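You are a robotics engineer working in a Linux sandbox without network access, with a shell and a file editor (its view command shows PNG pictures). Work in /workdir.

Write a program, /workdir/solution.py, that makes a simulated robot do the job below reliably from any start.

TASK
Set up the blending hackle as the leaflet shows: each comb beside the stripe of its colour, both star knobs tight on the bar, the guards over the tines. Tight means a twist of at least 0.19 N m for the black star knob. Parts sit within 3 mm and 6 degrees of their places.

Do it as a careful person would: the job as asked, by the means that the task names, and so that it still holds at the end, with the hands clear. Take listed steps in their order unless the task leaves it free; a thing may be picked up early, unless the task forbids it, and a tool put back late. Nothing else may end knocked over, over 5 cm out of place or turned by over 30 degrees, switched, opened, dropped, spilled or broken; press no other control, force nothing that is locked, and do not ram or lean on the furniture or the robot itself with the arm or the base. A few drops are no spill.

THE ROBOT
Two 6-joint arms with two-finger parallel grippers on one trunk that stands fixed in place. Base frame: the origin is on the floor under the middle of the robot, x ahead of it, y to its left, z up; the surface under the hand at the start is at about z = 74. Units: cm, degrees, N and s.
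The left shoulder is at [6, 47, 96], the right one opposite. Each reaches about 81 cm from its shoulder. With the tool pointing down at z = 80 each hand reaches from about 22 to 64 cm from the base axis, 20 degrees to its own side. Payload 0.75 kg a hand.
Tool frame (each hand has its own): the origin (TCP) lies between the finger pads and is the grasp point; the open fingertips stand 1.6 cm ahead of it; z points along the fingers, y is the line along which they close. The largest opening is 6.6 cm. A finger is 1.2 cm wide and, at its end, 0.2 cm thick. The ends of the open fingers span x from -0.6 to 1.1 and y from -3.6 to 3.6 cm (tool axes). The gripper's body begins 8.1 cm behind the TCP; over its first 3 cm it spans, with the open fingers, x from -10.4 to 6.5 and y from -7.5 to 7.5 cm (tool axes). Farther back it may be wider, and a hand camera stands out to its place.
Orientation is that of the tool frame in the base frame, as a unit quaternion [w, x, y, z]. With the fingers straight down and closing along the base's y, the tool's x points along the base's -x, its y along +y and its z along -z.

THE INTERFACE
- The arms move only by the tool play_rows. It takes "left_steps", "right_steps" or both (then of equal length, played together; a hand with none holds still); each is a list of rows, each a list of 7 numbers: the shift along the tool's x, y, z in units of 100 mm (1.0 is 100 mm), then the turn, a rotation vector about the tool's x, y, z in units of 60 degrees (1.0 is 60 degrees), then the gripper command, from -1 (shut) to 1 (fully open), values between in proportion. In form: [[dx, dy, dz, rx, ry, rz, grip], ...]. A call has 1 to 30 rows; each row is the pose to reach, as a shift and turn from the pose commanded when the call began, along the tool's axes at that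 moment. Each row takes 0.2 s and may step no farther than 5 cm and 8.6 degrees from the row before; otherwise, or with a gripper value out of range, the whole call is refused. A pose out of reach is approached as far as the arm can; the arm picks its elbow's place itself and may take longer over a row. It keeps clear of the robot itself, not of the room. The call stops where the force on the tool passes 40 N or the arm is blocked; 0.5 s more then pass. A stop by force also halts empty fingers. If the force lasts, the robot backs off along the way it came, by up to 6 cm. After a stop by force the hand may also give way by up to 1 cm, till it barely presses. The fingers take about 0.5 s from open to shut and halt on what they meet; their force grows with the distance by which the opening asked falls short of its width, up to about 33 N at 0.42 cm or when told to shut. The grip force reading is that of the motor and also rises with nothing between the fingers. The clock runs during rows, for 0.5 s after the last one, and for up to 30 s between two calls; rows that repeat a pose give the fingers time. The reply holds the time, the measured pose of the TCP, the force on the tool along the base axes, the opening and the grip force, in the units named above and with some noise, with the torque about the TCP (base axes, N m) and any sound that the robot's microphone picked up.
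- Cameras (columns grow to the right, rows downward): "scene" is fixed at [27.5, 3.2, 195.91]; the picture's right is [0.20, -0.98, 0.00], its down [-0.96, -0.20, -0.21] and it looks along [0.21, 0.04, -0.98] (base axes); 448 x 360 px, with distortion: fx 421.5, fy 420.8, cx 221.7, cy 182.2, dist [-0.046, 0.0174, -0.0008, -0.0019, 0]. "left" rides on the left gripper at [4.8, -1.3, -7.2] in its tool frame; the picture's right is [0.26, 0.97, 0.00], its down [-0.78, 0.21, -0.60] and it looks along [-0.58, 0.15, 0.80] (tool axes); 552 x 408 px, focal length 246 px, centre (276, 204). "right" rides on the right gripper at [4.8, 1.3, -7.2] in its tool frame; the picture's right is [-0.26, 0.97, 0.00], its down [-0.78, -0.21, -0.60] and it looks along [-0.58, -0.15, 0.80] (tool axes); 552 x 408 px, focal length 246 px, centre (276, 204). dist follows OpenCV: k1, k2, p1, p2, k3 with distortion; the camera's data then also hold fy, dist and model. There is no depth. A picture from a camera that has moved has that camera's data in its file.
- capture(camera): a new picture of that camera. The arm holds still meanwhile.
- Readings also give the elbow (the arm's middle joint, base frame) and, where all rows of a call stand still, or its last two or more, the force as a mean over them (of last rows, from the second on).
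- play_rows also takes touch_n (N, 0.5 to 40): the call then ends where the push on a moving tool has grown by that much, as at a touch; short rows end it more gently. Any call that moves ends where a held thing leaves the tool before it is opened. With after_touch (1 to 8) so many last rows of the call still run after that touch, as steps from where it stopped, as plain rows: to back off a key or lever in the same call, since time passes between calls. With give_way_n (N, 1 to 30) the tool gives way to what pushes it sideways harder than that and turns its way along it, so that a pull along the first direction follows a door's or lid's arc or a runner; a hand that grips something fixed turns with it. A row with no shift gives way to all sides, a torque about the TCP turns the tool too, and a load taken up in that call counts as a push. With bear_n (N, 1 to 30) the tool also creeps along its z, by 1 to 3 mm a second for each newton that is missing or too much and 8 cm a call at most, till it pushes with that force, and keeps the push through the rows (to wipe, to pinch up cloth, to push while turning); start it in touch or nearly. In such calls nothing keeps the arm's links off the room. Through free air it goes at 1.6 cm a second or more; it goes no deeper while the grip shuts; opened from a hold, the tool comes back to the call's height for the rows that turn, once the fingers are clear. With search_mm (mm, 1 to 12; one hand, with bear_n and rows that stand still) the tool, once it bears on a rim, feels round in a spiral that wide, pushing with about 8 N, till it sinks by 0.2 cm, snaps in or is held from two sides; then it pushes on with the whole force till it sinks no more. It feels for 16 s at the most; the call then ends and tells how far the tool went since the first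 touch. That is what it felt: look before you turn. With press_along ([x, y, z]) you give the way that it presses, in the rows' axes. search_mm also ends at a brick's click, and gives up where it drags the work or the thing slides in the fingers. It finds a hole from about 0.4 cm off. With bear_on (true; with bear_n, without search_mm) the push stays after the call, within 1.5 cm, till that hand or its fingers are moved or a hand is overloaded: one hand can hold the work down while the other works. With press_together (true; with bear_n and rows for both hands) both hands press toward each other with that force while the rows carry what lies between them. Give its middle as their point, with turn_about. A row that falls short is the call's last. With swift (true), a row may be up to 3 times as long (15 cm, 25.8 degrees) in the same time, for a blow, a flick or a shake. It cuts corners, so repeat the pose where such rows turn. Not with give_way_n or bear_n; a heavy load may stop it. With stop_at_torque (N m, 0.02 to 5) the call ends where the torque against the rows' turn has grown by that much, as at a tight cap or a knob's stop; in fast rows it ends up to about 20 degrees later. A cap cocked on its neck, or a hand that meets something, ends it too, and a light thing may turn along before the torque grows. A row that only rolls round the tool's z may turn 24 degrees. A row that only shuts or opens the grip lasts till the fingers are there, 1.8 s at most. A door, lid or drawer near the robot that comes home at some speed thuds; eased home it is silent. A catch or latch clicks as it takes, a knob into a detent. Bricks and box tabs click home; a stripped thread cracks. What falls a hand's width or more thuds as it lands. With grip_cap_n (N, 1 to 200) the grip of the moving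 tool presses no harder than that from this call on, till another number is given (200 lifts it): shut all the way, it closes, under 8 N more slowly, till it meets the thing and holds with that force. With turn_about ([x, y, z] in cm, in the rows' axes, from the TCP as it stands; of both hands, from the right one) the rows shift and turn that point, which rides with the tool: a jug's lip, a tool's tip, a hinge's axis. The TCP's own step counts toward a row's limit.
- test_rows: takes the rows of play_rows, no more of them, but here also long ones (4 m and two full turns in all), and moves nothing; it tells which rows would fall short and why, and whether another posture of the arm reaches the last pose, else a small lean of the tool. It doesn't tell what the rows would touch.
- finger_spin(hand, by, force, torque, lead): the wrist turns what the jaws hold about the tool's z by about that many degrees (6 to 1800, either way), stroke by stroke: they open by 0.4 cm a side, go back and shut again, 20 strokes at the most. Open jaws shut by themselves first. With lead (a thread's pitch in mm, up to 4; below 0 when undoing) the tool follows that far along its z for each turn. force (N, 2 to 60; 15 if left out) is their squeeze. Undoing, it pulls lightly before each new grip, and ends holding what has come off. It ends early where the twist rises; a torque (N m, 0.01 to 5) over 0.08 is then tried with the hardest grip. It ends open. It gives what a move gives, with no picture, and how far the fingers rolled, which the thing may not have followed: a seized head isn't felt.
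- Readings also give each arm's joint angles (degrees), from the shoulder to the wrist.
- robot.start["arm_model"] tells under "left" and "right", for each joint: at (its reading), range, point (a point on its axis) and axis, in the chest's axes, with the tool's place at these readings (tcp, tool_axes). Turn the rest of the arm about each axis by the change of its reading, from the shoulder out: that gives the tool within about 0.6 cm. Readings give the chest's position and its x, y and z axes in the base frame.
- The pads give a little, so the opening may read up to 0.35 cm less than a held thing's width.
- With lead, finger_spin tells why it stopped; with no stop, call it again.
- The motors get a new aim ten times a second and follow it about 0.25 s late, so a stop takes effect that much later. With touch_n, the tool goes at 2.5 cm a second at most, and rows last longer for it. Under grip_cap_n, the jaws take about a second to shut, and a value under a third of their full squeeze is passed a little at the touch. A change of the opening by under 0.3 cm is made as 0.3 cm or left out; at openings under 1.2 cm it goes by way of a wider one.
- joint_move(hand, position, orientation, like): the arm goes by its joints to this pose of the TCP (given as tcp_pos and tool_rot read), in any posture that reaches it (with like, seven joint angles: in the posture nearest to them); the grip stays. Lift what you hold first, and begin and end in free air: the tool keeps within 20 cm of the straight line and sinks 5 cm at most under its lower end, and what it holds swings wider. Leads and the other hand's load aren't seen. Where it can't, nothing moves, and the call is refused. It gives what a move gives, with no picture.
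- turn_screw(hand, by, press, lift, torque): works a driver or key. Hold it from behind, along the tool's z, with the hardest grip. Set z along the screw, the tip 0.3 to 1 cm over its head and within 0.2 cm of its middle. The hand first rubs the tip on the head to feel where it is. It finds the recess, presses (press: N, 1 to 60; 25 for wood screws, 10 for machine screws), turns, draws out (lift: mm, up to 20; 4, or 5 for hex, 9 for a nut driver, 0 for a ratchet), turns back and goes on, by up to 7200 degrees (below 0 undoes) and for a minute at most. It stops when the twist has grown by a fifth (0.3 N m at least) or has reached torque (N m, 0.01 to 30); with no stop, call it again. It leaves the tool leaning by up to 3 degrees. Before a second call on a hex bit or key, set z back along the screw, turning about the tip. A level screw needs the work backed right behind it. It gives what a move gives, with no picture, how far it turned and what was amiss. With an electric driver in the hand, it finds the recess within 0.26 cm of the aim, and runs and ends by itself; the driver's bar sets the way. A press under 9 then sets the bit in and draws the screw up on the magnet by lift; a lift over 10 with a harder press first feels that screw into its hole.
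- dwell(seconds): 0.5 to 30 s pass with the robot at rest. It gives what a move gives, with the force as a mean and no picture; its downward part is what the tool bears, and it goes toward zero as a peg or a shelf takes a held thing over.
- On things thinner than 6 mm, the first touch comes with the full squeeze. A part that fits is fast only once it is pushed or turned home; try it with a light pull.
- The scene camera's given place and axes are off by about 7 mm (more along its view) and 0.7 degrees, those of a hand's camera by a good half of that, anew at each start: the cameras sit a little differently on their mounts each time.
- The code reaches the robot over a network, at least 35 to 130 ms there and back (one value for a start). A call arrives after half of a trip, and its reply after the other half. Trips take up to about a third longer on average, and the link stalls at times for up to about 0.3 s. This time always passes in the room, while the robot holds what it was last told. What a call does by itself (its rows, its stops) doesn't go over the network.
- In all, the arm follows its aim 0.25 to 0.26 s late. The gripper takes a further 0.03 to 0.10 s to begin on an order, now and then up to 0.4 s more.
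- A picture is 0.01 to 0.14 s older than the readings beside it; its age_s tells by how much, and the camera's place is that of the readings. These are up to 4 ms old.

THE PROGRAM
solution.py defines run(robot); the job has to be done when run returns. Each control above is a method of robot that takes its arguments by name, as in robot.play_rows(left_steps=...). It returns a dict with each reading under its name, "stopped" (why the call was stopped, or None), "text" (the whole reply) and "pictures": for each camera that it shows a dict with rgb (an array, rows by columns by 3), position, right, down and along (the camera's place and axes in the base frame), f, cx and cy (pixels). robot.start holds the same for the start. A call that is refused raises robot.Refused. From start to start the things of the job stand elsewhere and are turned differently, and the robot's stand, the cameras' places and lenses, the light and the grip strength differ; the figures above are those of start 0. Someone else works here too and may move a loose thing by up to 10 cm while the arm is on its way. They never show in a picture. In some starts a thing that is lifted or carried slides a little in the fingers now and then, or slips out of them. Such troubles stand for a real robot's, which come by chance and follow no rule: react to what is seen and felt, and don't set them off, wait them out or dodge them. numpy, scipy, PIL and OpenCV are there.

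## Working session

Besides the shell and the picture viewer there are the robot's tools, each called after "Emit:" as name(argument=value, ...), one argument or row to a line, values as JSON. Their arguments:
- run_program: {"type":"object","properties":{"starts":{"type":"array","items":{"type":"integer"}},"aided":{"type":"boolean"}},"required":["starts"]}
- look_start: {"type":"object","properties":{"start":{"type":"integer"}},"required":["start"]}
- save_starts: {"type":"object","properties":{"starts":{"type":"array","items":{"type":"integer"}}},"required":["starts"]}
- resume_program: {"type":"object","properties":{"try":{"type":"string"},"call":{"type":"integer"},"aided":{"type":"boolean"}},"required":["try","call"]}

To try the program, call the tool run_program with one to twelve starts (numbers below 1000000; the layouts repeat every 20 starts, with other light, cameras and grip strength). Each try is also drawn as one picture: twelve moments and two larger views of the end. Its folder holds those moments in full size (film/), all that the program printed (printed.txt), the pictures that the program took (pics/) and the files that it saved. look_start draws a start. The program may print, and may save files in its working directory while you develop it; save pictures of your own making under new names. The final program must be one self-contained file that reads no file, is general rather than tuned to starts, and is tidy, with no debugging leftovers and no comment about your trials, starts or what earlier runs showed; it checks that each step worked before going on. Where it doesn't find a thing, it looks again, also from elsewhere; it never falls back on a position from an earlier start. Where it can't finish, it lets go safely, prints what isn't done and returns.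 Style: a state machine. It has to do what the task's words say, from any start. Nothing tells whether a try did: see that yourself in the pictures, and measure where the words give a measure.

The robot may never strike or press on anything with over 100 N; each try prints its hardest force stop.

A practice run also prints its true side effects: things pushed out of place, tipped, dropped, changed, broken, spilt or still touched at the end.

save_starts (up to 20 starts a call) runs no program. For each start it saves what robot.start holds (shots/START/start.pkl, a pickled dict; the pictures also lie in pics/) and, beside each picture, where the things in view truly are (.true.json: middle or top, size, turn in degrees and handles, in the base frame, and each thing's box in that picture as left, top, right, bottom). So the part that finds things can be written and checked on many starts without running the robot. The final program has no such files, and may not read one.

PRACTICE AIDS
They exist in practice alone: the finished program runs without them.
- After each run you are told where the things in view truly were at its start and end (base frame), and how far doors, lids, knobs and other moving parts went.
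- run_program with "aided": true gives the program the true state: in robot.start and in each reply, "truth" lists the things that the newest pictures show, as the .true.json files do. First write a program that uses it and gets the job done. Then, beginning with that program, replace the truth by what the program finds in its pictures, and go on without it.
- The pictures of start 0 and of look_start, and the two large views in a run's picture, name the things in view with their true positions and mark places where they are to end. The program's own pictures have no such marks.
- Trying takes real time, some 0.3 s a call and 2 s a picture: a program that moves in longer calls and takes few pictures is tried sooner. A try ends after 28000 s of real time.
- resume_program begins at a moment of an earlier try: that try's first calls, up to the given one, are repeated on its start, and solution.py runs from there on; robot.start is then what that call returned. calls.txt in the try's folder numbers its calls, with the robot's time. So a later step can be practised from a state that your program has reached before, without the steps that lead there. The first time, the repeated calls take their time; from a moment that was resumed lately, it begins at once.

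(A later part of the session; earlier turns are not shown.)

```bash
cd /workdir; cat src/90_job.py
```

```text
# ------------------------------------------------------------------ the job

FIRM = (0.3, 0.23)  # N m, over the twist that a knob is to have: at first, and for fingers that slip before that
FIRM_STROKES = 3  # so many strokes have to meet it
KNOB_RIM, KNOB_REST = STUD_TOP - BAR_HEIGHT, 0.6  # over its seat: on top of the stud, and on the thread's start
TURNING_DEPTH = 0.87  # the fingers turn a knob by its lobes, and keep well off the bar
NEAR_SEAT = 0.22  # a knob that is seen no higher over its seat may be on the bar
GUARD_RIM, GUARD_REST = GUARD_HEIGHT - GUARD_ROOF, 0.4  # over its seat: on top of the tines, and nearly down on them
LIGHT_DEPTH = 1.1  # the fingers move a hanging guard by its top, and so keep off the other one
GUARD_SHIFT, GUARD_ROLL = 0.2, 3.5  # a guard that is farther off lengthwise, or rolled more, is adjusted
EASY_REACH = 57.0  # this far from its shoulder a hand still reaches the table upright
SETBACKS, MOST_PULLS, MOST_TRIES, MOST_STEPS = 14, 30, 8, 200


class State(enum.Enum):
    CALIBRATE, SURVEY, CHOOSE, STAGE, TOW, COMB, BAR, KNOB, TIGHTEN, GUARD, ADJUST = range(11)
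    INSPECT, RECOVER, FINISH, END = range(11, 15)


STEPS = {BLUE_COMB: State.COMB, RED_COMB: State.COMB, BAR: State.BAR, KNOB: State.KNOB, GUARD: State.GUARD}


class Job(Hands):
    """The state machine. Each state has a method of its name, which checks its work and gives the next state."""

    def __init__(self, robot):
        super().__init__(robot)
        self.robot = robot
        self.kind = None  # of the part that is next by the leaflet
        self.slack = []  # the knobs that are on their studs and not tight yet
        self.towed_to = None
        self.pulls = self.low_strokes = self.firm_strokes = self.setbacks = 0

    def run(self):
        state = State.CALIBRATE
        for count in itertools.count():
            state = self.step(state if count < MOST_STEPS else State.FINISH)
            if state is State.END:
                break

    def step(self, state):
        try:
            return getattr(self, state.name.lower())()
        except (Trouble, self.robot.Refused) as trouble:
            print(f"{state.name.lower()}: {trouble}")
            self.setbacks += 1
            if state is State.FINISH:
                return State.END
            if self.setbacks >= SETBACKS:
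                return State.FINISH
            return State.CHOOSE if isinstance(trouble, Rethink) else State.RECOVER

    def calibrate(self):
        for arm in self.arms:
            if not arm.find_fingers(self.robot.start["pictures"][arm.name]):
                arm.go(lookout(arm, 0), straight=False)
                arm.find_fingers(self.robot.capture(camera=arm.name)["pictures"][arm.name])
        return State.SURVEY

    def survey(self):
        self.park(*self.arms)
        for arm in self.arms:
            arm.opening = OPEN
        views = self.look_round()
        if self.kind:
            self.review([self.kind])
            if self.empty_seats(BAR):
                self.review(list(SEATS)[:list(SEATS).index(self.kind)])
        self.take_stock(views)
        return State.CHOOSE

    def review(self, kinds):
        """Looks anew which seats of these kinds are taken."""
        views = []
        for kind in kinds:
            for seat in SEATS[kind]:
                known, pose = self.sitter(kind, seat), self.seated(kind, seat, [] if kind is GUARD else views, but=self.loose)
                if known and pose is None:
                    self.unseat(known)
                    self.slack = [knob for knob in self.slack if knob is not known]
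                elif known and kind is GUARD:
                    known.pose = pose
                elif pose is not None and not known:
                    self.fitted.append(Part(kind, seat if kind is KNOB else pose))
                    self.slack += self.fitted[-1:] * (kind is KNOB)

    def unseat(self, part):
        """Has a fitted part count as loose again, so that it is put on once more."""
        part.pose = self.block @ part.pose
        self.fitted.remove(part)
        self.loose.append(part)

    def askew(self, tries=MOST_TRIES):
        """The guards on the tines, tried less often than this, that are not well within their bounds."""
        return [part for part in self.fitted if part.kind is GUARD and part.tries < tries and (
            abs(part.pose[0, 3]) > GUARD_SHIFT or tilt_of(part.pose) > GUARD_ROLL)]

    def choose(self):
        if self.askew():
            return State.ADJUST
        self.kind = KNOB if self.slack else next((kind for kind in SEATS if self.empty_seats(kind)), None)
        if self.kind is None:
            return State.INSPECT
        if self.parts(KNOB) and not self.knob_at_hand() and not self.slack and (self.kind is KNOB or self.setbacks < 2):
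            return State.STAGE
        if self.towed_to is None or not within(self.block, self.towed_to, 4, 10):
            return State.TOW
        if self.slack:
            return State.TIGHTEN
        if not self.parts(self.kind):
            raise Trouble(f"no {self.kind.name} is to be seen")
        return STEPS[self.kind]

    def parts(self, kind):
        return [part for part in self.loose if part.kind is kind]

    # -- the block

    def tow(self):
        """One step towards having the block where both arms reach all of its places."""
        fault, pull = Tow(self).plan()
        for bar in self.parts(BAR):
            if self.pulls < MOST_PULLS and Tow(self, [bar]).plan()[0] < fault - 0.5:
                self.pulls += 1
                return self.pass_on(self.nearest_arm(bar.pose), bar, flat(self.front + 20, self.wall + 8, TABLE, 0))
        if pull is None or self.pulls >= MOST_PULLS:
            self.towed_to = self.block
            return State.CHOOSE
        self.pulls += 1
        self.pull(*pull)
        return State.TOW

    def pull(self, side, end, heading, length):
        """Drags the block by a stud, with the fingers closing along the way."""
        arm, way = self.left if side > 0 else self.right, turn(z=heading)[:3, 0]
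        handle = shift(end * STUD_X, 0, 1.25 + BAR_HEIGHT * (not self.empty_seats(BAR)))
        point = (self.block @ handle)[:3, 3]
        bearing = arm.bearing(point)
        facing = bearing + wrap(heading + 90 - bearing, 180)
        # A nearly straight arm feels its own friction as a large force, so the hand leans till the elbow is bent.
        most = 42 - 16 * abs(np.cos(np.radians(heading - bearing)))
        lean = next((lean for lean in range(0, 44, 2) if min(
            arm.solve(hand_pose(point + step, facing, lean, bearing))[2] for step in (0, length * way))
            > (55 if lean < most else 36)), 44)
        lift = 0.012 * lean * abs(np.cos(np.radians(heading - bearing)))

        def grasp(block):
            return hand_pose((block @ handle)[:3, 3] + [0, 0, lift], facing, lean, bearing) @ shift(z=0.85)

        self.make_way(arm)
        arm.opening = 4.0
        self.travel({arm: arm.nearest(grasp(self.block) @ shift(z=-6))})
        before = self.block
        start = grasp(self.see_seat(arm.view(), np.eye(4)))
        if not within(before, self.block, 1.5, 4):
            return
        grip([arm], 2.2)
        arm.go(start @ shift(z=-2.5), start, speed=1.0)
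        grip([arm], 0)
        force, origin, stops = np.zeros(3), arm.tips, 0
        for step in range(int(length / 2) + 6):
            gone = (arm.tips - origin) @ way
            if gone > length - 0.6 or arm.width < 0.3 or stops > 2:
                break
            goal = arm.nearest(shift(*way * min(gone + min(0.7 + 0.5 * step, 2), length)) @ start)
            stops += not arm.go(goal, speed=0.8, free=False, push=np.r_[force[:2], 7], may_stop=True)
            force = arm.push()
        arm.go(arm.pose, free=False)
        grip([arm], 2.4)
        self.block = shift(*(arm.tips - origin)[:2]) @ self.block
        self.calibration.add("block", self.block)
        arm.opening = 4.0
        arm.go(arm.nearest(arm.pose @ shift(z=-3)), speed=1.5)
        self.travel({arm: lookout(arm, 3)})
        self.see_seat(arm.view(), np.eye(4))

    # -- the parts

    def relay(self, kind):
        """The place behind the block where the hands pass a part to each other."""
        along = self.block @ turn(z=0 if self.block[1, 0] > 0 else 180)
        return along @ shift(0, -RELAY, TABLE - BLOCK_TOP + kind.height)

    def pass_on(self, arm, part, wish):
        """Moves a part to free ground near the wish."""
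        grasps = self.grasps_towards(arm, part, wish)
        if grasps is None:
            raise Trouble(f"the fingers can't get at the {part.kind.name}")
        self.make_way(arm)
        self.take(part, {arm: grasps})
        self.put_down(wish)
        return State.CHOOSE

    def knob_arm(self):
        """The hand that is to fit the next knob. Each serves the stud on its side, the left one first."""
        seats = self.empty_seats(KNOB)
        return self.left if len(seats) > 1 else self.nearest_arm(self.block @ seats[0])

    def knob_at_hand(self):
        arm, knob = self.knob_arm(), self.queue(KNOB)[0]
        return (arm.distance(knob.pose[:3, 3]) < EASY_REACH and arm.side * knob.pose[1, 3] > 22 and not toppled(knob.pose)
                and self.grasp_for(arm, knob, KNOB.grasps(LEAN)) is not None)

    def stage(self):
        """One step towards having the next knob upright beside the hand that is to fit it.

        That is done early, since the hands pass it to each other where the block and its tines will be."""
        arm, knob = self.knob_arm(), self.queue(KNOB)[0]
        beside = flat(self.front + 8, 52 * arm.side, TABLE + KNOB.height, 0)
        if self.grasps_towards(arm, knob, beside):
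            return self.pass_on(arm, knob, beside)
        between = flat(self.front + 5, 0, TABLE + KNOB.height, 0) if self.towed_to is None else self.relay(KNOB)
        return self.pass_on(self.right if arm is self.left else self.left, knob, shift(y=2 * arm.side) @ between)

    def turned_for(self, arm, seat):
        """The seat, turned the way that suits the hand that holds its part."""
        ways = [seat @ turn(z=angle) for angle in arm.part.kind.turns]
        best = self.easiest(arm, [self.block @ way @ inverse(arm.hold) for way in ways], 0)
        if best is None:
            raise Trouble(f"the {arm.part.kind.name}'s place is out of reach")
        return ways[best]

    def confirm(self, arm, seat):
        """Lets go of the held part and looks whether it sits in its seat. Then it counts as fitted."""
        part = self.let_go()
        pose = self.seated(part.kind, seat, [], arm, [part])
        if pose is None:
            raise Trouble(f"the {part.kind.name} does not sit in its place")
        self.loose.remove(part)
        self.fitted.append(part)
        part.pose = pose

    def queue(self, kind):
        """The loose parts of a kind in their turn: any that lies on the block, then the nearest to their hand."""
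        arms = [self.knob_arm()] if kind is KNOB else self.arms
        return sorted(self.parts(kind), key=lambda part: min(arm.distance(part.pose[:3, 3]) for arm in arms) - 100 * part.on_block())

    def comb(self):
        """Fills the farthest empty pocket, with a comb that the hand can take at the lean that it needs there."""
        combs = self.queue(self.kind)
        arm = self.nearest_arm(combs[0].pose)
        seat = max(self.empty_seats(self.kind), key=lambda seat: arm.distance((self.block @ seat)[:3, 3]))
        lean = next((lean for lean in range(4, 44, 2) if any(
            arm.reaches(self.block @ seat @ shift(z=2.5) @ grasp) for grasp in self.kind.grasps(lean))), 44) + 2
        grasps = self.kind.grasps(lean)
        comb = next((comb for comb in combs if self.grasp_for(arm, comb, grasps) is not None), None)
        if comb is None:
            return self.pass_on(arm, combs[0], flat(47, 54 * arm.side, TABLE + self.kind.height, 0))
        self.make_way(arm)
        self.take(comb, {arm: grasps})
        seat = self.turned_for(arm, seat)
        place = self.block @ seat
        self.approach(seat, POCKET_DEPTH, 0.5 * np.sign((arm.shoulder - place[:3, 3]) @ place[:3, 0]))
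        self.lower(seat, POCKET_DEPTH, snug=False)
        self.confirm(arm, seat)
        return State.CHOOSE

    def bar(self):
        bar = self.queue(BAR)[0]
        bar.pose = bar.pose @ turn(z=0 if bar.pose[1, 0] > 0 else 180)
        choices = {self.right: BAR.grasps(BAR_LEAN, -BAR_GRIP)[:1], self.left: BAR.grasps(BAR_LEAN, -BAR_GRIP)[1:]}
        if any(self.easiest(arm, [bar.pose @ grasps[0]], BAR.opening, [bar], 1) is None for arm, grasps in choices.items()):
            return self.pass_on(self.nearest_arm(bar.pose), bar, self.relay(BAR))
        self.take(bar, choices)
        seat = SEATS[BAR][0] @ turn(z=0 if self.block[1, 0] > 0 else 180)
        self.approach(seat, STUD_TOP)
        self.lower(seat, STUD_TOP, feel=True)
        self.confirm(self.right, seat)
        return State.CHOOSE

    def knob(self):
        arm, knob = self.knob_arm(), self.queue(KNOB)[0]
        seat = max(self.empty_seats(KNOB), key=lambda seat: arm.side * (self.block @ seat)[1, 3])
        self.make_way(arm)
        self.take(knob, {arm: KNOB.grasps(LEAN)})
        held = seat @ turn(z=180 * (seat[0, 3] > 0) + yaw_of(KNOB.grasps(LEAN)[0] @ arm.hold))
        self.approach(held, KNOB_RIM)
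        self.lower(held, KNOB_RIM, KNOB_REST, feel=True)
        self.stroke(arm, arm.pose @ arm.hold @ turn(z=-STROKE) @ inverse(arm.hold), KNOB_REST)
        self.slack.append(knob)
        self.fitted.append(knob)
        knob.pose, arm.part = seat @ shift(z=KNOB_REST), None
        return State.TIGHTEN

    def stroke(self, arm, goal, height):
        """Turns the knob in the fingers, and counts the stroke if the wrist met a firm twist with the knob on the bar.

        While it is high on its thread they press it down, lest it be lifted off. Only a slow stroke feels the twist."""
        low, firm = height < NEAR_SEAT, float(np.interp(self.low_strokes, (11, 16), FIRM))
        arm.go(goal, speed=1.2 if low else 3.5, free=False, push=np.array([0, 0, -4.0 * (height > 0.3)]),
               may_stop=True, stop_at_torque=firm)
        if low:
            self.low_strokes += 1
            self.firm_strokes += "torque" in (arm.reply["stopped"] or "") or arm.twist() > firm

    def tighten(self):
        """Turns a knob down its stud, stroke by stroke, till the wrist feels the twist that it is to have."""
        knob = self.slack[0]
        seat = flat(*knob.pose[:2, 3], SEATS[KNOB][0][2, 3], 180 * (knob.pose[0, 3] > 0))
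        place, height = self.block @ seat, knob.pose[2, 3] - seat[2, 3]
        arm = self.nearest_arm(place)

        def grasp(angle):
            return arm.nearest(place @ shift(z=height) @ turn(z=angle) @ KNOB.grasps(LEAN, depth=TURNING_DEPTH)[0])

        if arm.opening > 0:
            self.make_way(arm)
            arm.opening = KNOB.opening
            self.travel({arm: arm.nearest(shift(z=3) @ grasp(0))})
            place = self.see_seat(arm.view(), seat)
            arm.go(grasp(0), speed=1.0)
        for _ in range(50):
            grip([arm], KNOB.width + 0.9)
            arm.go(grasp(STROKE))
            view = arm.view()
            place = self.see_seat(view, seat)
            fit = KNOB.fit_seated(view, place @ shift(z=height), self.screens([knob]))
            if fit.share < 0.45:
                raise Trouble("the knob is not on its stud")
            height = difference(place, fit.pose)[2]
            knob.pose = seat @ shift(z=height)
            for _ in range(3):
                if not within(arm.pose, grasp(STROKE), 0.3, 5):
                    arm.go(grasp(STROKE))
            grip([arm], 0)
            self.stroke(arm, grasp(-STROKE), height)
            if self.firm_strokes >= FIRM_STROKES or not KNOB.fills(arm.width):
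                break
        held = KNOB.fills(arm.width)
        grip([arm], KNOB.width + 0.9 if held else 0)
        if held:
            arm.go(grasp(0))
        self.rise([arm], 3)
        grip([arm], KNOB.opening)
        if self.firm_strokes < FIRM_STROKES:
            raise Rethink("the knob is not tight yet")
        self.slack.remove(knob)
        self.low_strokes = self.firm_strokes = 0
        return State.CHOOSE

    def guard(self):
        guard = self.queue(GUARD)[0]
        arm = self.nearest_arm(guard.pose)
        seat = max(self.empty_seats(GUARD), key=lambda seat: (self.block @ seat)[0, 3])
        self.make_way(arm)
        self.take(guard, {arm: GUARD.grasps(LEAN, -GUARD_GRIP)})
        seat = self.turned_for(arm, seat)
        self.approach(seat, GUARD_RIM)
        self.lower(seat, GUARD_RIM, GUARD_REST)
        self.centre(self.aim(seat))
        self.confirm(arm, seat)
        return State.CHOOSE

    def adjust(self):
        """Brings a guard that hangs off the middle of its tines nearer to it: first lengthwise, then across."""
        guard = self.askew()[0]
        guard.tries += 1
        seat = min(SEATS[GUARD], key=lambda seat: apart(seat, guard.pose))
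        arm, screens = self.nearest_arm(self.block @ seat), self.screens([guard, BLOCK])
        hanging = GUARD.facing(self.block @ guard.pose, arm)
        way = 0 if abs(guard.pose[0, 3]) > GUARD_SHIFT else int(np.sign(hanging[2, 1]))
        grasps = [shift(y=0.2 * way) @ GUARD.grasps(lean, depth=LIGHT_DEPTH)[0] for lean in range(12, 44, 3)]
        grasp = next((grasp for grasp in grasps if arm.reaches(GUARD.plumb(hanging) @ shift(1, 0, 3) @ grasp)), grasps[-1])
        self.make_way(arm)
        arm.opening = GUARD.opening + 0.2
        self.travel({arm: shift(z=1.6) @ GUARD.plumb(hanging) @ grasp})
        hanging = GUARD.follow(arm.view(), hanging, screens)
        self.move_over(self.centre({arm: GUARD.plumb(hanging) @ grasp}), [shift()], 0.4)
        if way:
            self.push_across(arm, hanging, way, guard.leads[way], screens)
        else:
            grip([arm], 0)
            arm.go(shift(z=0.2) @ shift(*-guard.pose[0, 3] * self.block[:3, 0]) @ arm.pose, speed=0.3, free=False)
            grip([arm], GUARD.opening)
        self.rise([arm], 2.5)
        pose = self.seated(GUARD, seat, [], arm)
        if pose is None:
            raise Trouble("the guard does not sit in its place")
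        guard.pose = pose
        if way:
            guard.leads[way] += 0.5 * way * GUARD.facing(self.block @ pose, arm)[2, 1] * (GUARD_WEIGHT - GUARD_ROOF)
        return State.CHOOSE

    @staticmethod
    def push_across(arm, hanging, way, lead, screens):
        """Pushes a guard to where it hangs level: the hand stands beyond that and shuts part way, so one finger pushes.

        The fingers are finer than the arm's joints. These settle once they have moved, so that is done first."""
        wide = arm.opening
        grip([arm], wide - 0.4)
        grip([arm], wide)
        plumb = GUARD.plumb(GUARD.follow(arm.view(), hanging, screens))
        grip([arm], np.clip(GUARD_WIDTH + 2 * (way * apply(inverse(plumb), arm.tips)[1] - lead), GUARD_WIDTH, wide - 0.3))
        grip([arm], wide)

    # -- the end

    def inspect(self):
        """Looks over all seats once more. A guard that has come off or hangs askew is put on again."""
        self.kind = GUARD
        self.review(SEATS)
        lacking = [kind for kind in SEATS if self.empty_seats(kind)]
        if lacking:
            return State.SURVEY if lacking == [GUARD] else State.FINISH
        return State.ADJUST if self.askew() else State.FINISH

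    def recover(self):
        """Puts back what is held and gets the hands clear, so that the table can be looked over anew."""
        for arm in self.arms:
            arm.resume()
        for holder in self.holders()[:1]:
            part = holder.part
            with contextlib.suppress(Trouble):
                if not any(part.kind.fills(arm.width) for arm in self.holders()):
                    self.let_go()
                elif part.on_block():
                    self.put_down(flat(self.front + 10, 35 * holder.side, TABLE + part.kind.height, yaw_of(part.pose)))
                else:
                    self.set_down(lambda arm: part.pose @ inverse(arm.hold))
        if self.holders():
            self.let_go()
        for arm in self.arms:
            if arm.opening == 0:
                grip([arm], arm.width + 1.4)
        return State.SURVEY

    def finish(self):
        self.recover()
        self.park(*self.arms)
        left = [f"{len(self.empty_seats(kind))} x {kind.name} not fitted" for kind in SEATS if self.empty_seats(kind)]
        left += ["a knob is not tight"] * bool(self.slack) + ["a guard hangs askew"] * bool(self.askew(np.inf))
        print("Not done: " + ", ".join(left) if left else "The hackle is set up.")
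        return State.END


def run(robot):
    Job(robot).run()
```

```bash
cd /workdir; cat src/70_hands.py
```

```text
# ------------------------------------------------------------------ handling the parts

RETREAT = 4.5  # a hand looks at a part from this far before its grasp
CLOSE = (20, 14, *WIDE[1:])  # the reaches of a fit from that near
TRIALS = np.r_[np.zeros((3, 2)), ring(0.1, 0, 4)[:, :2], ring(0.18, 0, 4, 45)[:, :2]]  # offsets from a seat, in turn
# How a part may have slid in the fingers: the share of its edges under which that is tried, its drops, its swings.
SLIDES = [(0.93, (0, 0.4, 0.8, 1.3), (0,)), (0.93, (0, 0.4, 0.8, 1.3), (6, -6, 14, -14)), (0.75, (-0.5, -1), (0,))]


def lean_of(tool):
    return np.degrees(np.arctan2(-tool[2, 0], -tool[2, 2]))


def excess_lean(tool):
    return lean_of(tool) - np.clip(lean_of(tool), *LEANS)


class Hands(Room):
    """Moves the hands among the things; takes parts, carries them, fits them and sets them down."""

    def holders(self):
        return [arm for arm in self.arms if arm.part]

    def nearest_arm(self, pose):
        return min(self.arms, key=lambda arm: arm.distance(pose[:3, 3]))

    @staticmethod
    def lowest(arm, pose):
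        """The height of the lowest point of the hand at this pose, with what it holds."""
        shapes = [*finger_screens(pose, arm.opening), (pose, [PALM])]
        if arm.part:
            shapes.append((pose @ arm.hold, arm.part.kind.bodies))
        return min(apply(place, body.corners)[:, 2].min() for place, bodies in shapes for body in bodies)

    def raised(self, arm, pose):
        for _ in range(2):
            pose = arm.nearest(shift(z=max(0, SAFE - self.lowest(arm, pose))) @ pose)
        return pose

    def travel(self, goals):
        """Leads the hands to their goals, high over all things. Two hands with one part go straight."""
        paths = {}
        for arm, goal in goals.items():
            ends = [arm.solve(self.raised(arm, pose)) for pose in (arm.pose, goal)]
            way = np.linspace(*ends, 2 if len(self.holders()) == 2 else 8)
            paths[arm] = arm.route([*(self.raised(arm, arm.pose_at(angles)) for angles in way), goal],
                                   2.5 if arm.part else 3.5)
        drive(paths)

    @staticmethod
    def rise(arms, height):
        drive({arm: arm.route([arm.nearest(shift(z=height) @ arm.pose)], 1.2) for arm in arms})

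    def park(self, *arms):
        away = [arm for arm in arms if apart(arm.pose, lookout(arm, 0)) > 2]
        if away:
            self.travel({arm: lookout(arm, 0) for arm in away})

    def make_way(self, arm):
        self.park(*(other for other in self.arms if other is not arm))

    def clearance(self, pose, opening, obstacles):
        """How far the hand keeps from the obstacles and from the wall at the table's right end."""
        shapes = [*finger_screens(pose, opening), (pose, [PALM, WRIST])]
        return min(min(body.distance(apply(inverse(place), obstacles)).min(),
                       apply(place, body.corners)[:, 1].min() - self.wall + 1)
                   for place, bodies in shapes for body in bodies)

    def strain(self, arm, wanted, opening, obstacles, tipping=20.0):
        """How ill a tool pose suits the arm among the obstacles. The hand may be tipped so far to reach it."""
        pose = arm.nearest(wanted)
        angles, tipped = arm.solve(pose), np.linalg.norm(difference(wanted, pose)[3:])
        pitch, spin = angles[4:]
        if not in_range(angles) or tipped > tipping or abs(spin) > 150:
            return np.inf
        gap = min(self.clearance(shift(z=z) @ pose, opening, obstacles) for z in (0, 1.5, 3))
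        strain = (tipped / 8 + abs(spin) / 90 + abs(spin - arm.angles[5]) / 300 + max(22 - pitch, 0) / 8
                  + 6 * max(0.7 - gap, 0))
        return strain if strain < 12 else np.inf

    def easiest(self, arm, poses, opening, but=(), tipping=20.0, burdens=0.0):
        """The number of the tool pose that suits best, or None."""
        obstacles = self.obstacles(but)
        costs = np.add([self.strain(arm, pose, opening, obstacles, tipping) for pose in poses], burdens)
        return int(costs.argmin()) if np.isfinite(costs).any() else None

    def grasp_for(self, arm, part, grasps):
        """The best of the grasps; a hand that is before the part already likes to stay as it is.

        A toppled part has its own grasps, of which those are best that let it be stood up."""
        burdens = 0.0
        if toppled(part.pose):
            grasps = part.kind.righting_grasps(part.pose)
            burdens = np.array([abs(excess_lean(grasp)) / 8 + (lean_of(grasp) ** 2 + lean_of(part.pose @ grasp) ** 2) / 2000
                                for grasp in grasps])
        poses = [part.pose @ grasp for grasp in grasps]
        if np.linalg.norm(arm.tips - part.pose[:3, 3]) < 2 * RETREAT:
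            burdens = burdens + np.array([np.linalg.norm(difference(arm.pose, pose)[3:]) / 25 for pose in poses])
        best = self.easiest(arm, poses, part.kind.opening, [part], burdens=burdens)
        return None if best is None else grasps[best]

    def grasps_towards(self, arm, part, wish):
        """Grasps that can take the part, with about the lean that the hand needs to reach the wish, or None."""
        kind, leans = part.kind, range(8, 41, 4)
        needed = next((lean for lean in leans if any(arm.reaches(wish @ grasp) for grasp in kind.grasps(lean))), 40)
        for lean in sorted(leans, key=lambda lean: abs(lean - needed - 3)):
            if self.grasp_for(arm, part, kind.grasps(lean)) is not None:
                return kind.grasps(lean)
        return None

    def sight(self, arm, part):
        """The pose of a loose part as the hand before it sees it."""
        view, kind = arm.view(), part.kind
        screens = self.screens([part])
        fit = kind.fit(view, part.pose, CLOSE, screens)
        if fit.share < 0.7:
            view.hide(screens)
            guesses = kind.search([view], part.pose[:2, 3] - 11, part.pose[:2, 3] + 11)[:3]
            fit = max([fit, *(kind.fit(view, guess, WIDE) for guess in guesses)], key=Fit.worth)
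        if fit.share < 0.85 and kind.falls:
            near = fit.pose if fit.share > 0.3 else part.pose
            fit = max([fit, *(kind.fit(view, kind.lying(near, fall), WIDE, screens, 2)
                              for fall in [np.eye(4), *kind.falls])], key=Fit.worth)
        if fit.share < 0.55 or fit.count < 15:
            raise Trouble(f"the {kind.name} is not where it was")
        turned = difference(part.pose, fit.pose)[5]
        return fit.pose @ turn(z=wrap(turned, kind.symmetry) - turned)

    def take(self, part, choices):
        """Takes a loose part; choices tells for each hand that is to hold it the grasps to choose from."""
        kind, seen = part.kind, None
        for _ in range(4):
            grasps = {arm: self.grasp_for(arm, part, options) for arm, options in choices.items()}
            if any(grasp is None for grasp in grasps.values()):
                raise (Rethink if seen else Trouble)(f"the fingers can't get at the {kind.name}")
            hovers = {arm: arm.nearest(part.pose @ grasp @ shift(z=-RETREAT)) for arm, grasp in grasps.items()}
            if seen and all(within(arm.pose, hover, 2, 25) for arm, hover in hovers.items()):
                break
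            for arm in choices:
                arm.opening = max(kind.opening, 4.0)
            self.travel(hovers)
            seen = {arm: self.sight(arm, part) for arm in choices}
            before, part.pose = part.pose, next(iter(seen.values()))
            if toppled(before) != toppled(part.pose):
                raise Rethink(f"the {kind.name} lies otherwise than it seemed")
        else:
            raise Trouble(f"the {kind.name} does not stay in one place")
        grip(choices, kind.opening)
        goals = {arm: seen[arm] @ grasp for arm, grasp in grasps.items()}
        self.move_over(goals, [shift(z=3), shift()], 1.2)
        if any(arm.tips[2] > (goal @ TIPS)[2, 3] + 0.2 for arm, goal in goals.items()):
            self.move_over(goals, [shift()], 0.4)
        grip(choices, 0)
        if not all(kind.fills(arm.width) for arm in choices):
            raise Trouble(f"the fingers did not get the {kind.name}")
        self.loose.remove(part)
        for arm in choices:
            arm.part = part
            arm.hold = arm.taken = kind.squared(inverse(arm.pose) @ seen[arm])
        self.rise(choices, 3)
        for arm in choices:
            self.see_held(arm, arm.view())

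    def lookalikes(self, part):
        """The bodies against which a comb shows no edge: the other combs and the stripe of its colour."""
        kind = part.kind
        if kind.colour not in STRIPES:
            return []
        return [(self.block, [STRIPES[kind.colour]])] + [(pose, kind.bodies[:2]) for pose, other in self.things([part])
                                                         if other is kind]

    def see_held(self, arm, view):
        """Measures how the part lies in the fingers: much as it was taken, unless it has clearly slid or swung."""
        kind, held = arm.part.kind, arm.pose @ arm.hold
        screens = [*self.screens([arm.part, BLOCK]), view.veil(self.lookalikes(arm.part))]
        fit = max((fit_pose([view], kind.model, held, kind.play, reaches, screens, arm.pose @ arm.taken)
                   for reaches in (WIDE[-3:], WIDE)), key=Fit.worth)
        for doubt, drops, angles in SLIDES:
            if fit.share < doubt:
                guesses = [shift(z=-drop) @ arm.pose @ TIPS @ turn(y=angle) @ inverse(TIPS) @ arm.hold
                           for drop in drops for angle in angles]
                guesses += [held @ variant for variant in kind.variants[1:3]]
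                slid = best_fit([view], kind.model, guesses, np.multiply(kind.play, [2, 1, 1, 1, 1, 1]), WIDE[1:], screens, 1)
                if slid.worth() > 1.25 * fit.worth() and slid.share > 0.72:
                    fit, arm.taken = slid, inverse(arm.pose) @ slid.pose
        if not kind.fills(arm.width) or fit.share < 0.5 and kind.tint(view, held) < -0.2:
            raise Trouble(f"the {kind.name} is not seen in the fingers")
        if fit.share > 0.5:
            arm.hold = inverse(arm.pose) @ fit.pose

    def let_go(self):
        """Opens the hands that hold a part, lifts them off it and gives the part, which counts as loose."""
        arms = self.holders()
        part = arms[0].part
        part.pose = arms[0].pose @ arms[0].hold
        grip(arms, part.kind.release)
        self.loose.append(part)
        for arm in arms:
            arm.part = None
        self.rise(arms, 3.5)
        return part

    def put_down(self, wish):
        """Stands the held part on free ground near the wish, as upright as the hand's lean allows."""
        def standing(arm, spot):
            tool = spot @ inverse(arm.hold)
            tool = tool @ TIPS @ turn(y=excess_lean(tool)) @ inverse(TIPS)
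            return shift(z=TABLE - kind.bottom(tool @ arm.hold)) @ tool

        arms = self.holders()
        kind = arms[0].part.kind
        obstacles, least, best = self.obstacles(), np.inf, None
        for cost, spot in self.free_spots(kind, wish):
            for way in (spot @ turn(z=angle) for angle in kind.turns if cost + 2 < least):
                if all(arm.reaches(standing(arm, way)) for arm in arms):
                    total = cost + 3 * self.strain(arms[0], standing(arms[0], way), kind.opening, obstacles)
                    if total < least:
                        least, best = total, way
        if best is None:
            raise Trouble(f"there is no room for the {kind.name}")
        self.set_down(lambda arm: standing(arm, best))

    def set_down(self, goal):
        """Carries the held part to where it rests on the ground; goal gives each hand's pose there."""
        arms = self.holders()
        self.travel({arm: arm.nearest(shift(z=1.5) @ goal(arm)) for arm in arms})
        for arm in arms:
            self.see_held(arm, arm.view())
        drive({arm: arm.route([arm.nearest(shift(z=-0.15) @ goal(arm))], 0.6) for arm in arms}, free=False)
        self.let_go()

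    def see_seat(self, view, seat):
        """The seat as the view has it, or as it is reckoned while known things hide the block."""
        edges = apply(self.block, block_model(apply(inverse(self.block), view.eye))[:, :3])
        block = self.see_block(view) if view.shows(edges, self.screens([BLOCK])).sum() >= 18 else self.block
        if block is None:
            raise Trouble("the block is not where it was")
        return block @ seat

    @staticmethod
    def foot(arm):
        """The fingertips or, if they hold a part, the point of its underside under them; in the tool's frame."""
        if not arm.part:
            return TIPS[:3, 3]
        return apply(arm.hold, [*apply(inverse(arm.hold), TIPS[:3, 3])[:2], -arm.part.kind.height])

    def aim(self, seat):
        """Looks with each holding hand, and gives the pose that it would have with the part seated.

        A part in two hands pivots in their fingers, so there each hand keeps its lean and minds its own end,
        and what they disagree on lengthwise is shared."""
        goals, arms = {}, self.holders()
        for arm in arms:
            view = arm.view()
            self.see_held(arm, view)
            place, foot = self.see_seat(view, seat), self.foot(arm)
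            goal = place @ inverse(arm.hold if len(arms) == 1 else arm.taken)
            goals[arm] = shift(*apply(place @ inverse(arm.hold), foot) - apply(goal, foot)) @ goal
        misses = {arm: self.miss(arm, goal) @ place[:3, 0] for arm, goal in goals.items()}
        shared = np.mean(list(misses.values()))
        return {arm: shift(*(misses[arm] - shared) * place[:3, 0]) @ goal for arm, goal in goals.items()}

    def miss(self, arm, goal):
        return apply(arm.pose, self.foot(arm)) - apply(goal, self.foot(arm))

    def centre(self, goals):
        """Brings the hands right over their goals with the wrists alone, whose joints stick the least.

        Gives the goals straight under the poses that the hands then have."""
        for _ in range(5):
            steps = {arm: (-self.miss(arm, goal) * [1, 1, 0], difference(arm.pose, goal)[5]) for arm, goal in goals.items()}
            if all(np.linalg.norm(offset) < 0.045 and abs(spin) < 0.5 for offset, spin in steps.values()):
                break
            drive({arm: arm.route([arm.swung(self.foot(arm), offset) @ turn(z=spin)])
                   for arm, (offset, spin) in steps.items()})
        return {arm: shift(z=-self.miss(arm, goal)[2]) @ arm.pose for arm, goal in goals.items()}

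    def hover(self, seat, height):
        """Brings the held part to this height over its seat, by looking and moving in turn. Gives the hands' goals."""
        for _ in range(5):
            goals = self.aim(seat)
            misses = np.array([self.miss(*goal) for goal in goals.items()])
            if np.linalg.norm(misses[:, :2], axis=1).max() < 0.12 and np.abs(misses[:, 2] - height).max() < 0.25:
                break
            self.move_over(goals, [shift(z=height)], 0.5)
        return goals

    @staticmethod
    def move_over(goals, offsets, speed, **options):
        drive({arm: arm.route([arm.nearest(offset @ goal) for offset in offsets], speed)
               for arm, goal in goals.items()}, **options)

    def approach(self, seat, rim, berth=0.0):
        """Carries the held part to just over the rim that it has to pass. High up it keeps a berth lengthwise."""
        aside = shift(*berth * (self.block @ seat)[:3, 0])
        self.travel({arm: self.raised(arm, aside @ self.block @ seat @ inverse(arm.hold)) for arm in self.holders()})
        goals = self.aim(seat)
        height = max(min(self.miss(*goal)[2] for goal in goals.items()) - 1, rim + 1)
        self.move_over(goals, [aside @ shift(z=height), aside @ shift(z=(height + rim + 1) / 2), shift(z=rim + 1)], 1.5)

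    def lower(self, seat, rim, rest=0.0, snug=True, feel=False):
        """Lowers the held part into its seat, from over the rim that it has to pass, to where it comes to rest.

        A snug part is centred first and taken past the rim by a step of its own.
        With feel, a hand that is left on the rim again feels round for the way in."""
        def sinks(targets, depth):
            self.move_over(targets, [shift(z=depth)], 0.4, free=False)
            limit = max(min((rim + rest) / 2, rest + 0.45), depth + 0.35)
            for arm, goal in goals.items():
                if feel and attempt > 1 and self.miss(arm, goal)[2] > limit:
                    arm.feel()
                    grip(goals, 0)
            return all(self.miss(arm, goal)[2] < limit for arm, goal in goals.items())

        for attempt, (x, y) in enumerate(TRIALS):
            goals = self.hover(seat @ shift(x, y), rim + 0.3)
            if not snug or sinks(self.centre(goals), max(rim - 0.6, rest - 0.2)):
                if snug and rim - 0.6 < rest - 0.2 or sinks(goals, rest - 0.2):
                    return
            self.move_over(goals, [shift(z=rim + 0.9)], 0.6)
        raise Trouble(f"the {self.holders()[0].part.kind.name} does not go into its place")

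    def vantage(self, arm, kind, place, screens, views):
        """A pose, high over all things and unlike those of the views, that shows a seat well from aslant."""
        foot, scores = apply(place, kind.middle), []
        for pose, merit in kind.vantages(place, arm):
            pose = self.raised(arm, pose)
            if arm.reaches(pose):
                view = arm.outlook(pose)
                points = apply(place, kind.seated_model(apply(inverse(place), view.eye))[:, :3])
                fresh = all(np.linalg.norm(view.eye - other.eye) > 6 for other in views)
                aslant = unit(view.eye - foot)[2] < 0.93
                scores.append((view.shows(points, screens).sum() * fresh * aslant * merit, pose))
        if not scores:
            raise Trouble(f"the {kind.name}'s place can't be looked at")
        return max(scores, key=lambda score: score[0])[1]

    def seated(self, kind, seat, views, arm=None, but=()):
        """The pose on the block of a part that sits in the seat, or None.

        Views are taken as far as those at hand don't do, and added to them."""
        arm, shares, pose = arm or self.nearest_arm(self.block @ seat), [], None
        screens = self.screens([BLOCK, self.sitter(kind, seat), *but])
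        for number in range(len(views) + 3):
            if number == len(views):
                if len(shares) >= 2 and np.mean(shares) < 0.6:
                    break
                self.make_way(arm)
                arm.opening = OPEN
                self.travel({arm: self.vantage(arm, kind, self.block @ seat, screens, views)})
                views.append(arm.view())
                views[-1].block = self.see_seat(views[-1], np.eye(4))
            view = views[number]
            fit = kind.fit_seated(view, view.block @ seat, screens)
            if fit.expected >= 25 and unit(view.eye - apply(fit.pose, kind.middle))[2] < 0.95:
                pose, shares = inverse(view.block) @ fit.pose, [*shares, fit.share]
                if fit.share > 0.75:
                    return pose
        return pose if len(shares) >= 2 and np.mean(shares) > 0.66 else None
```

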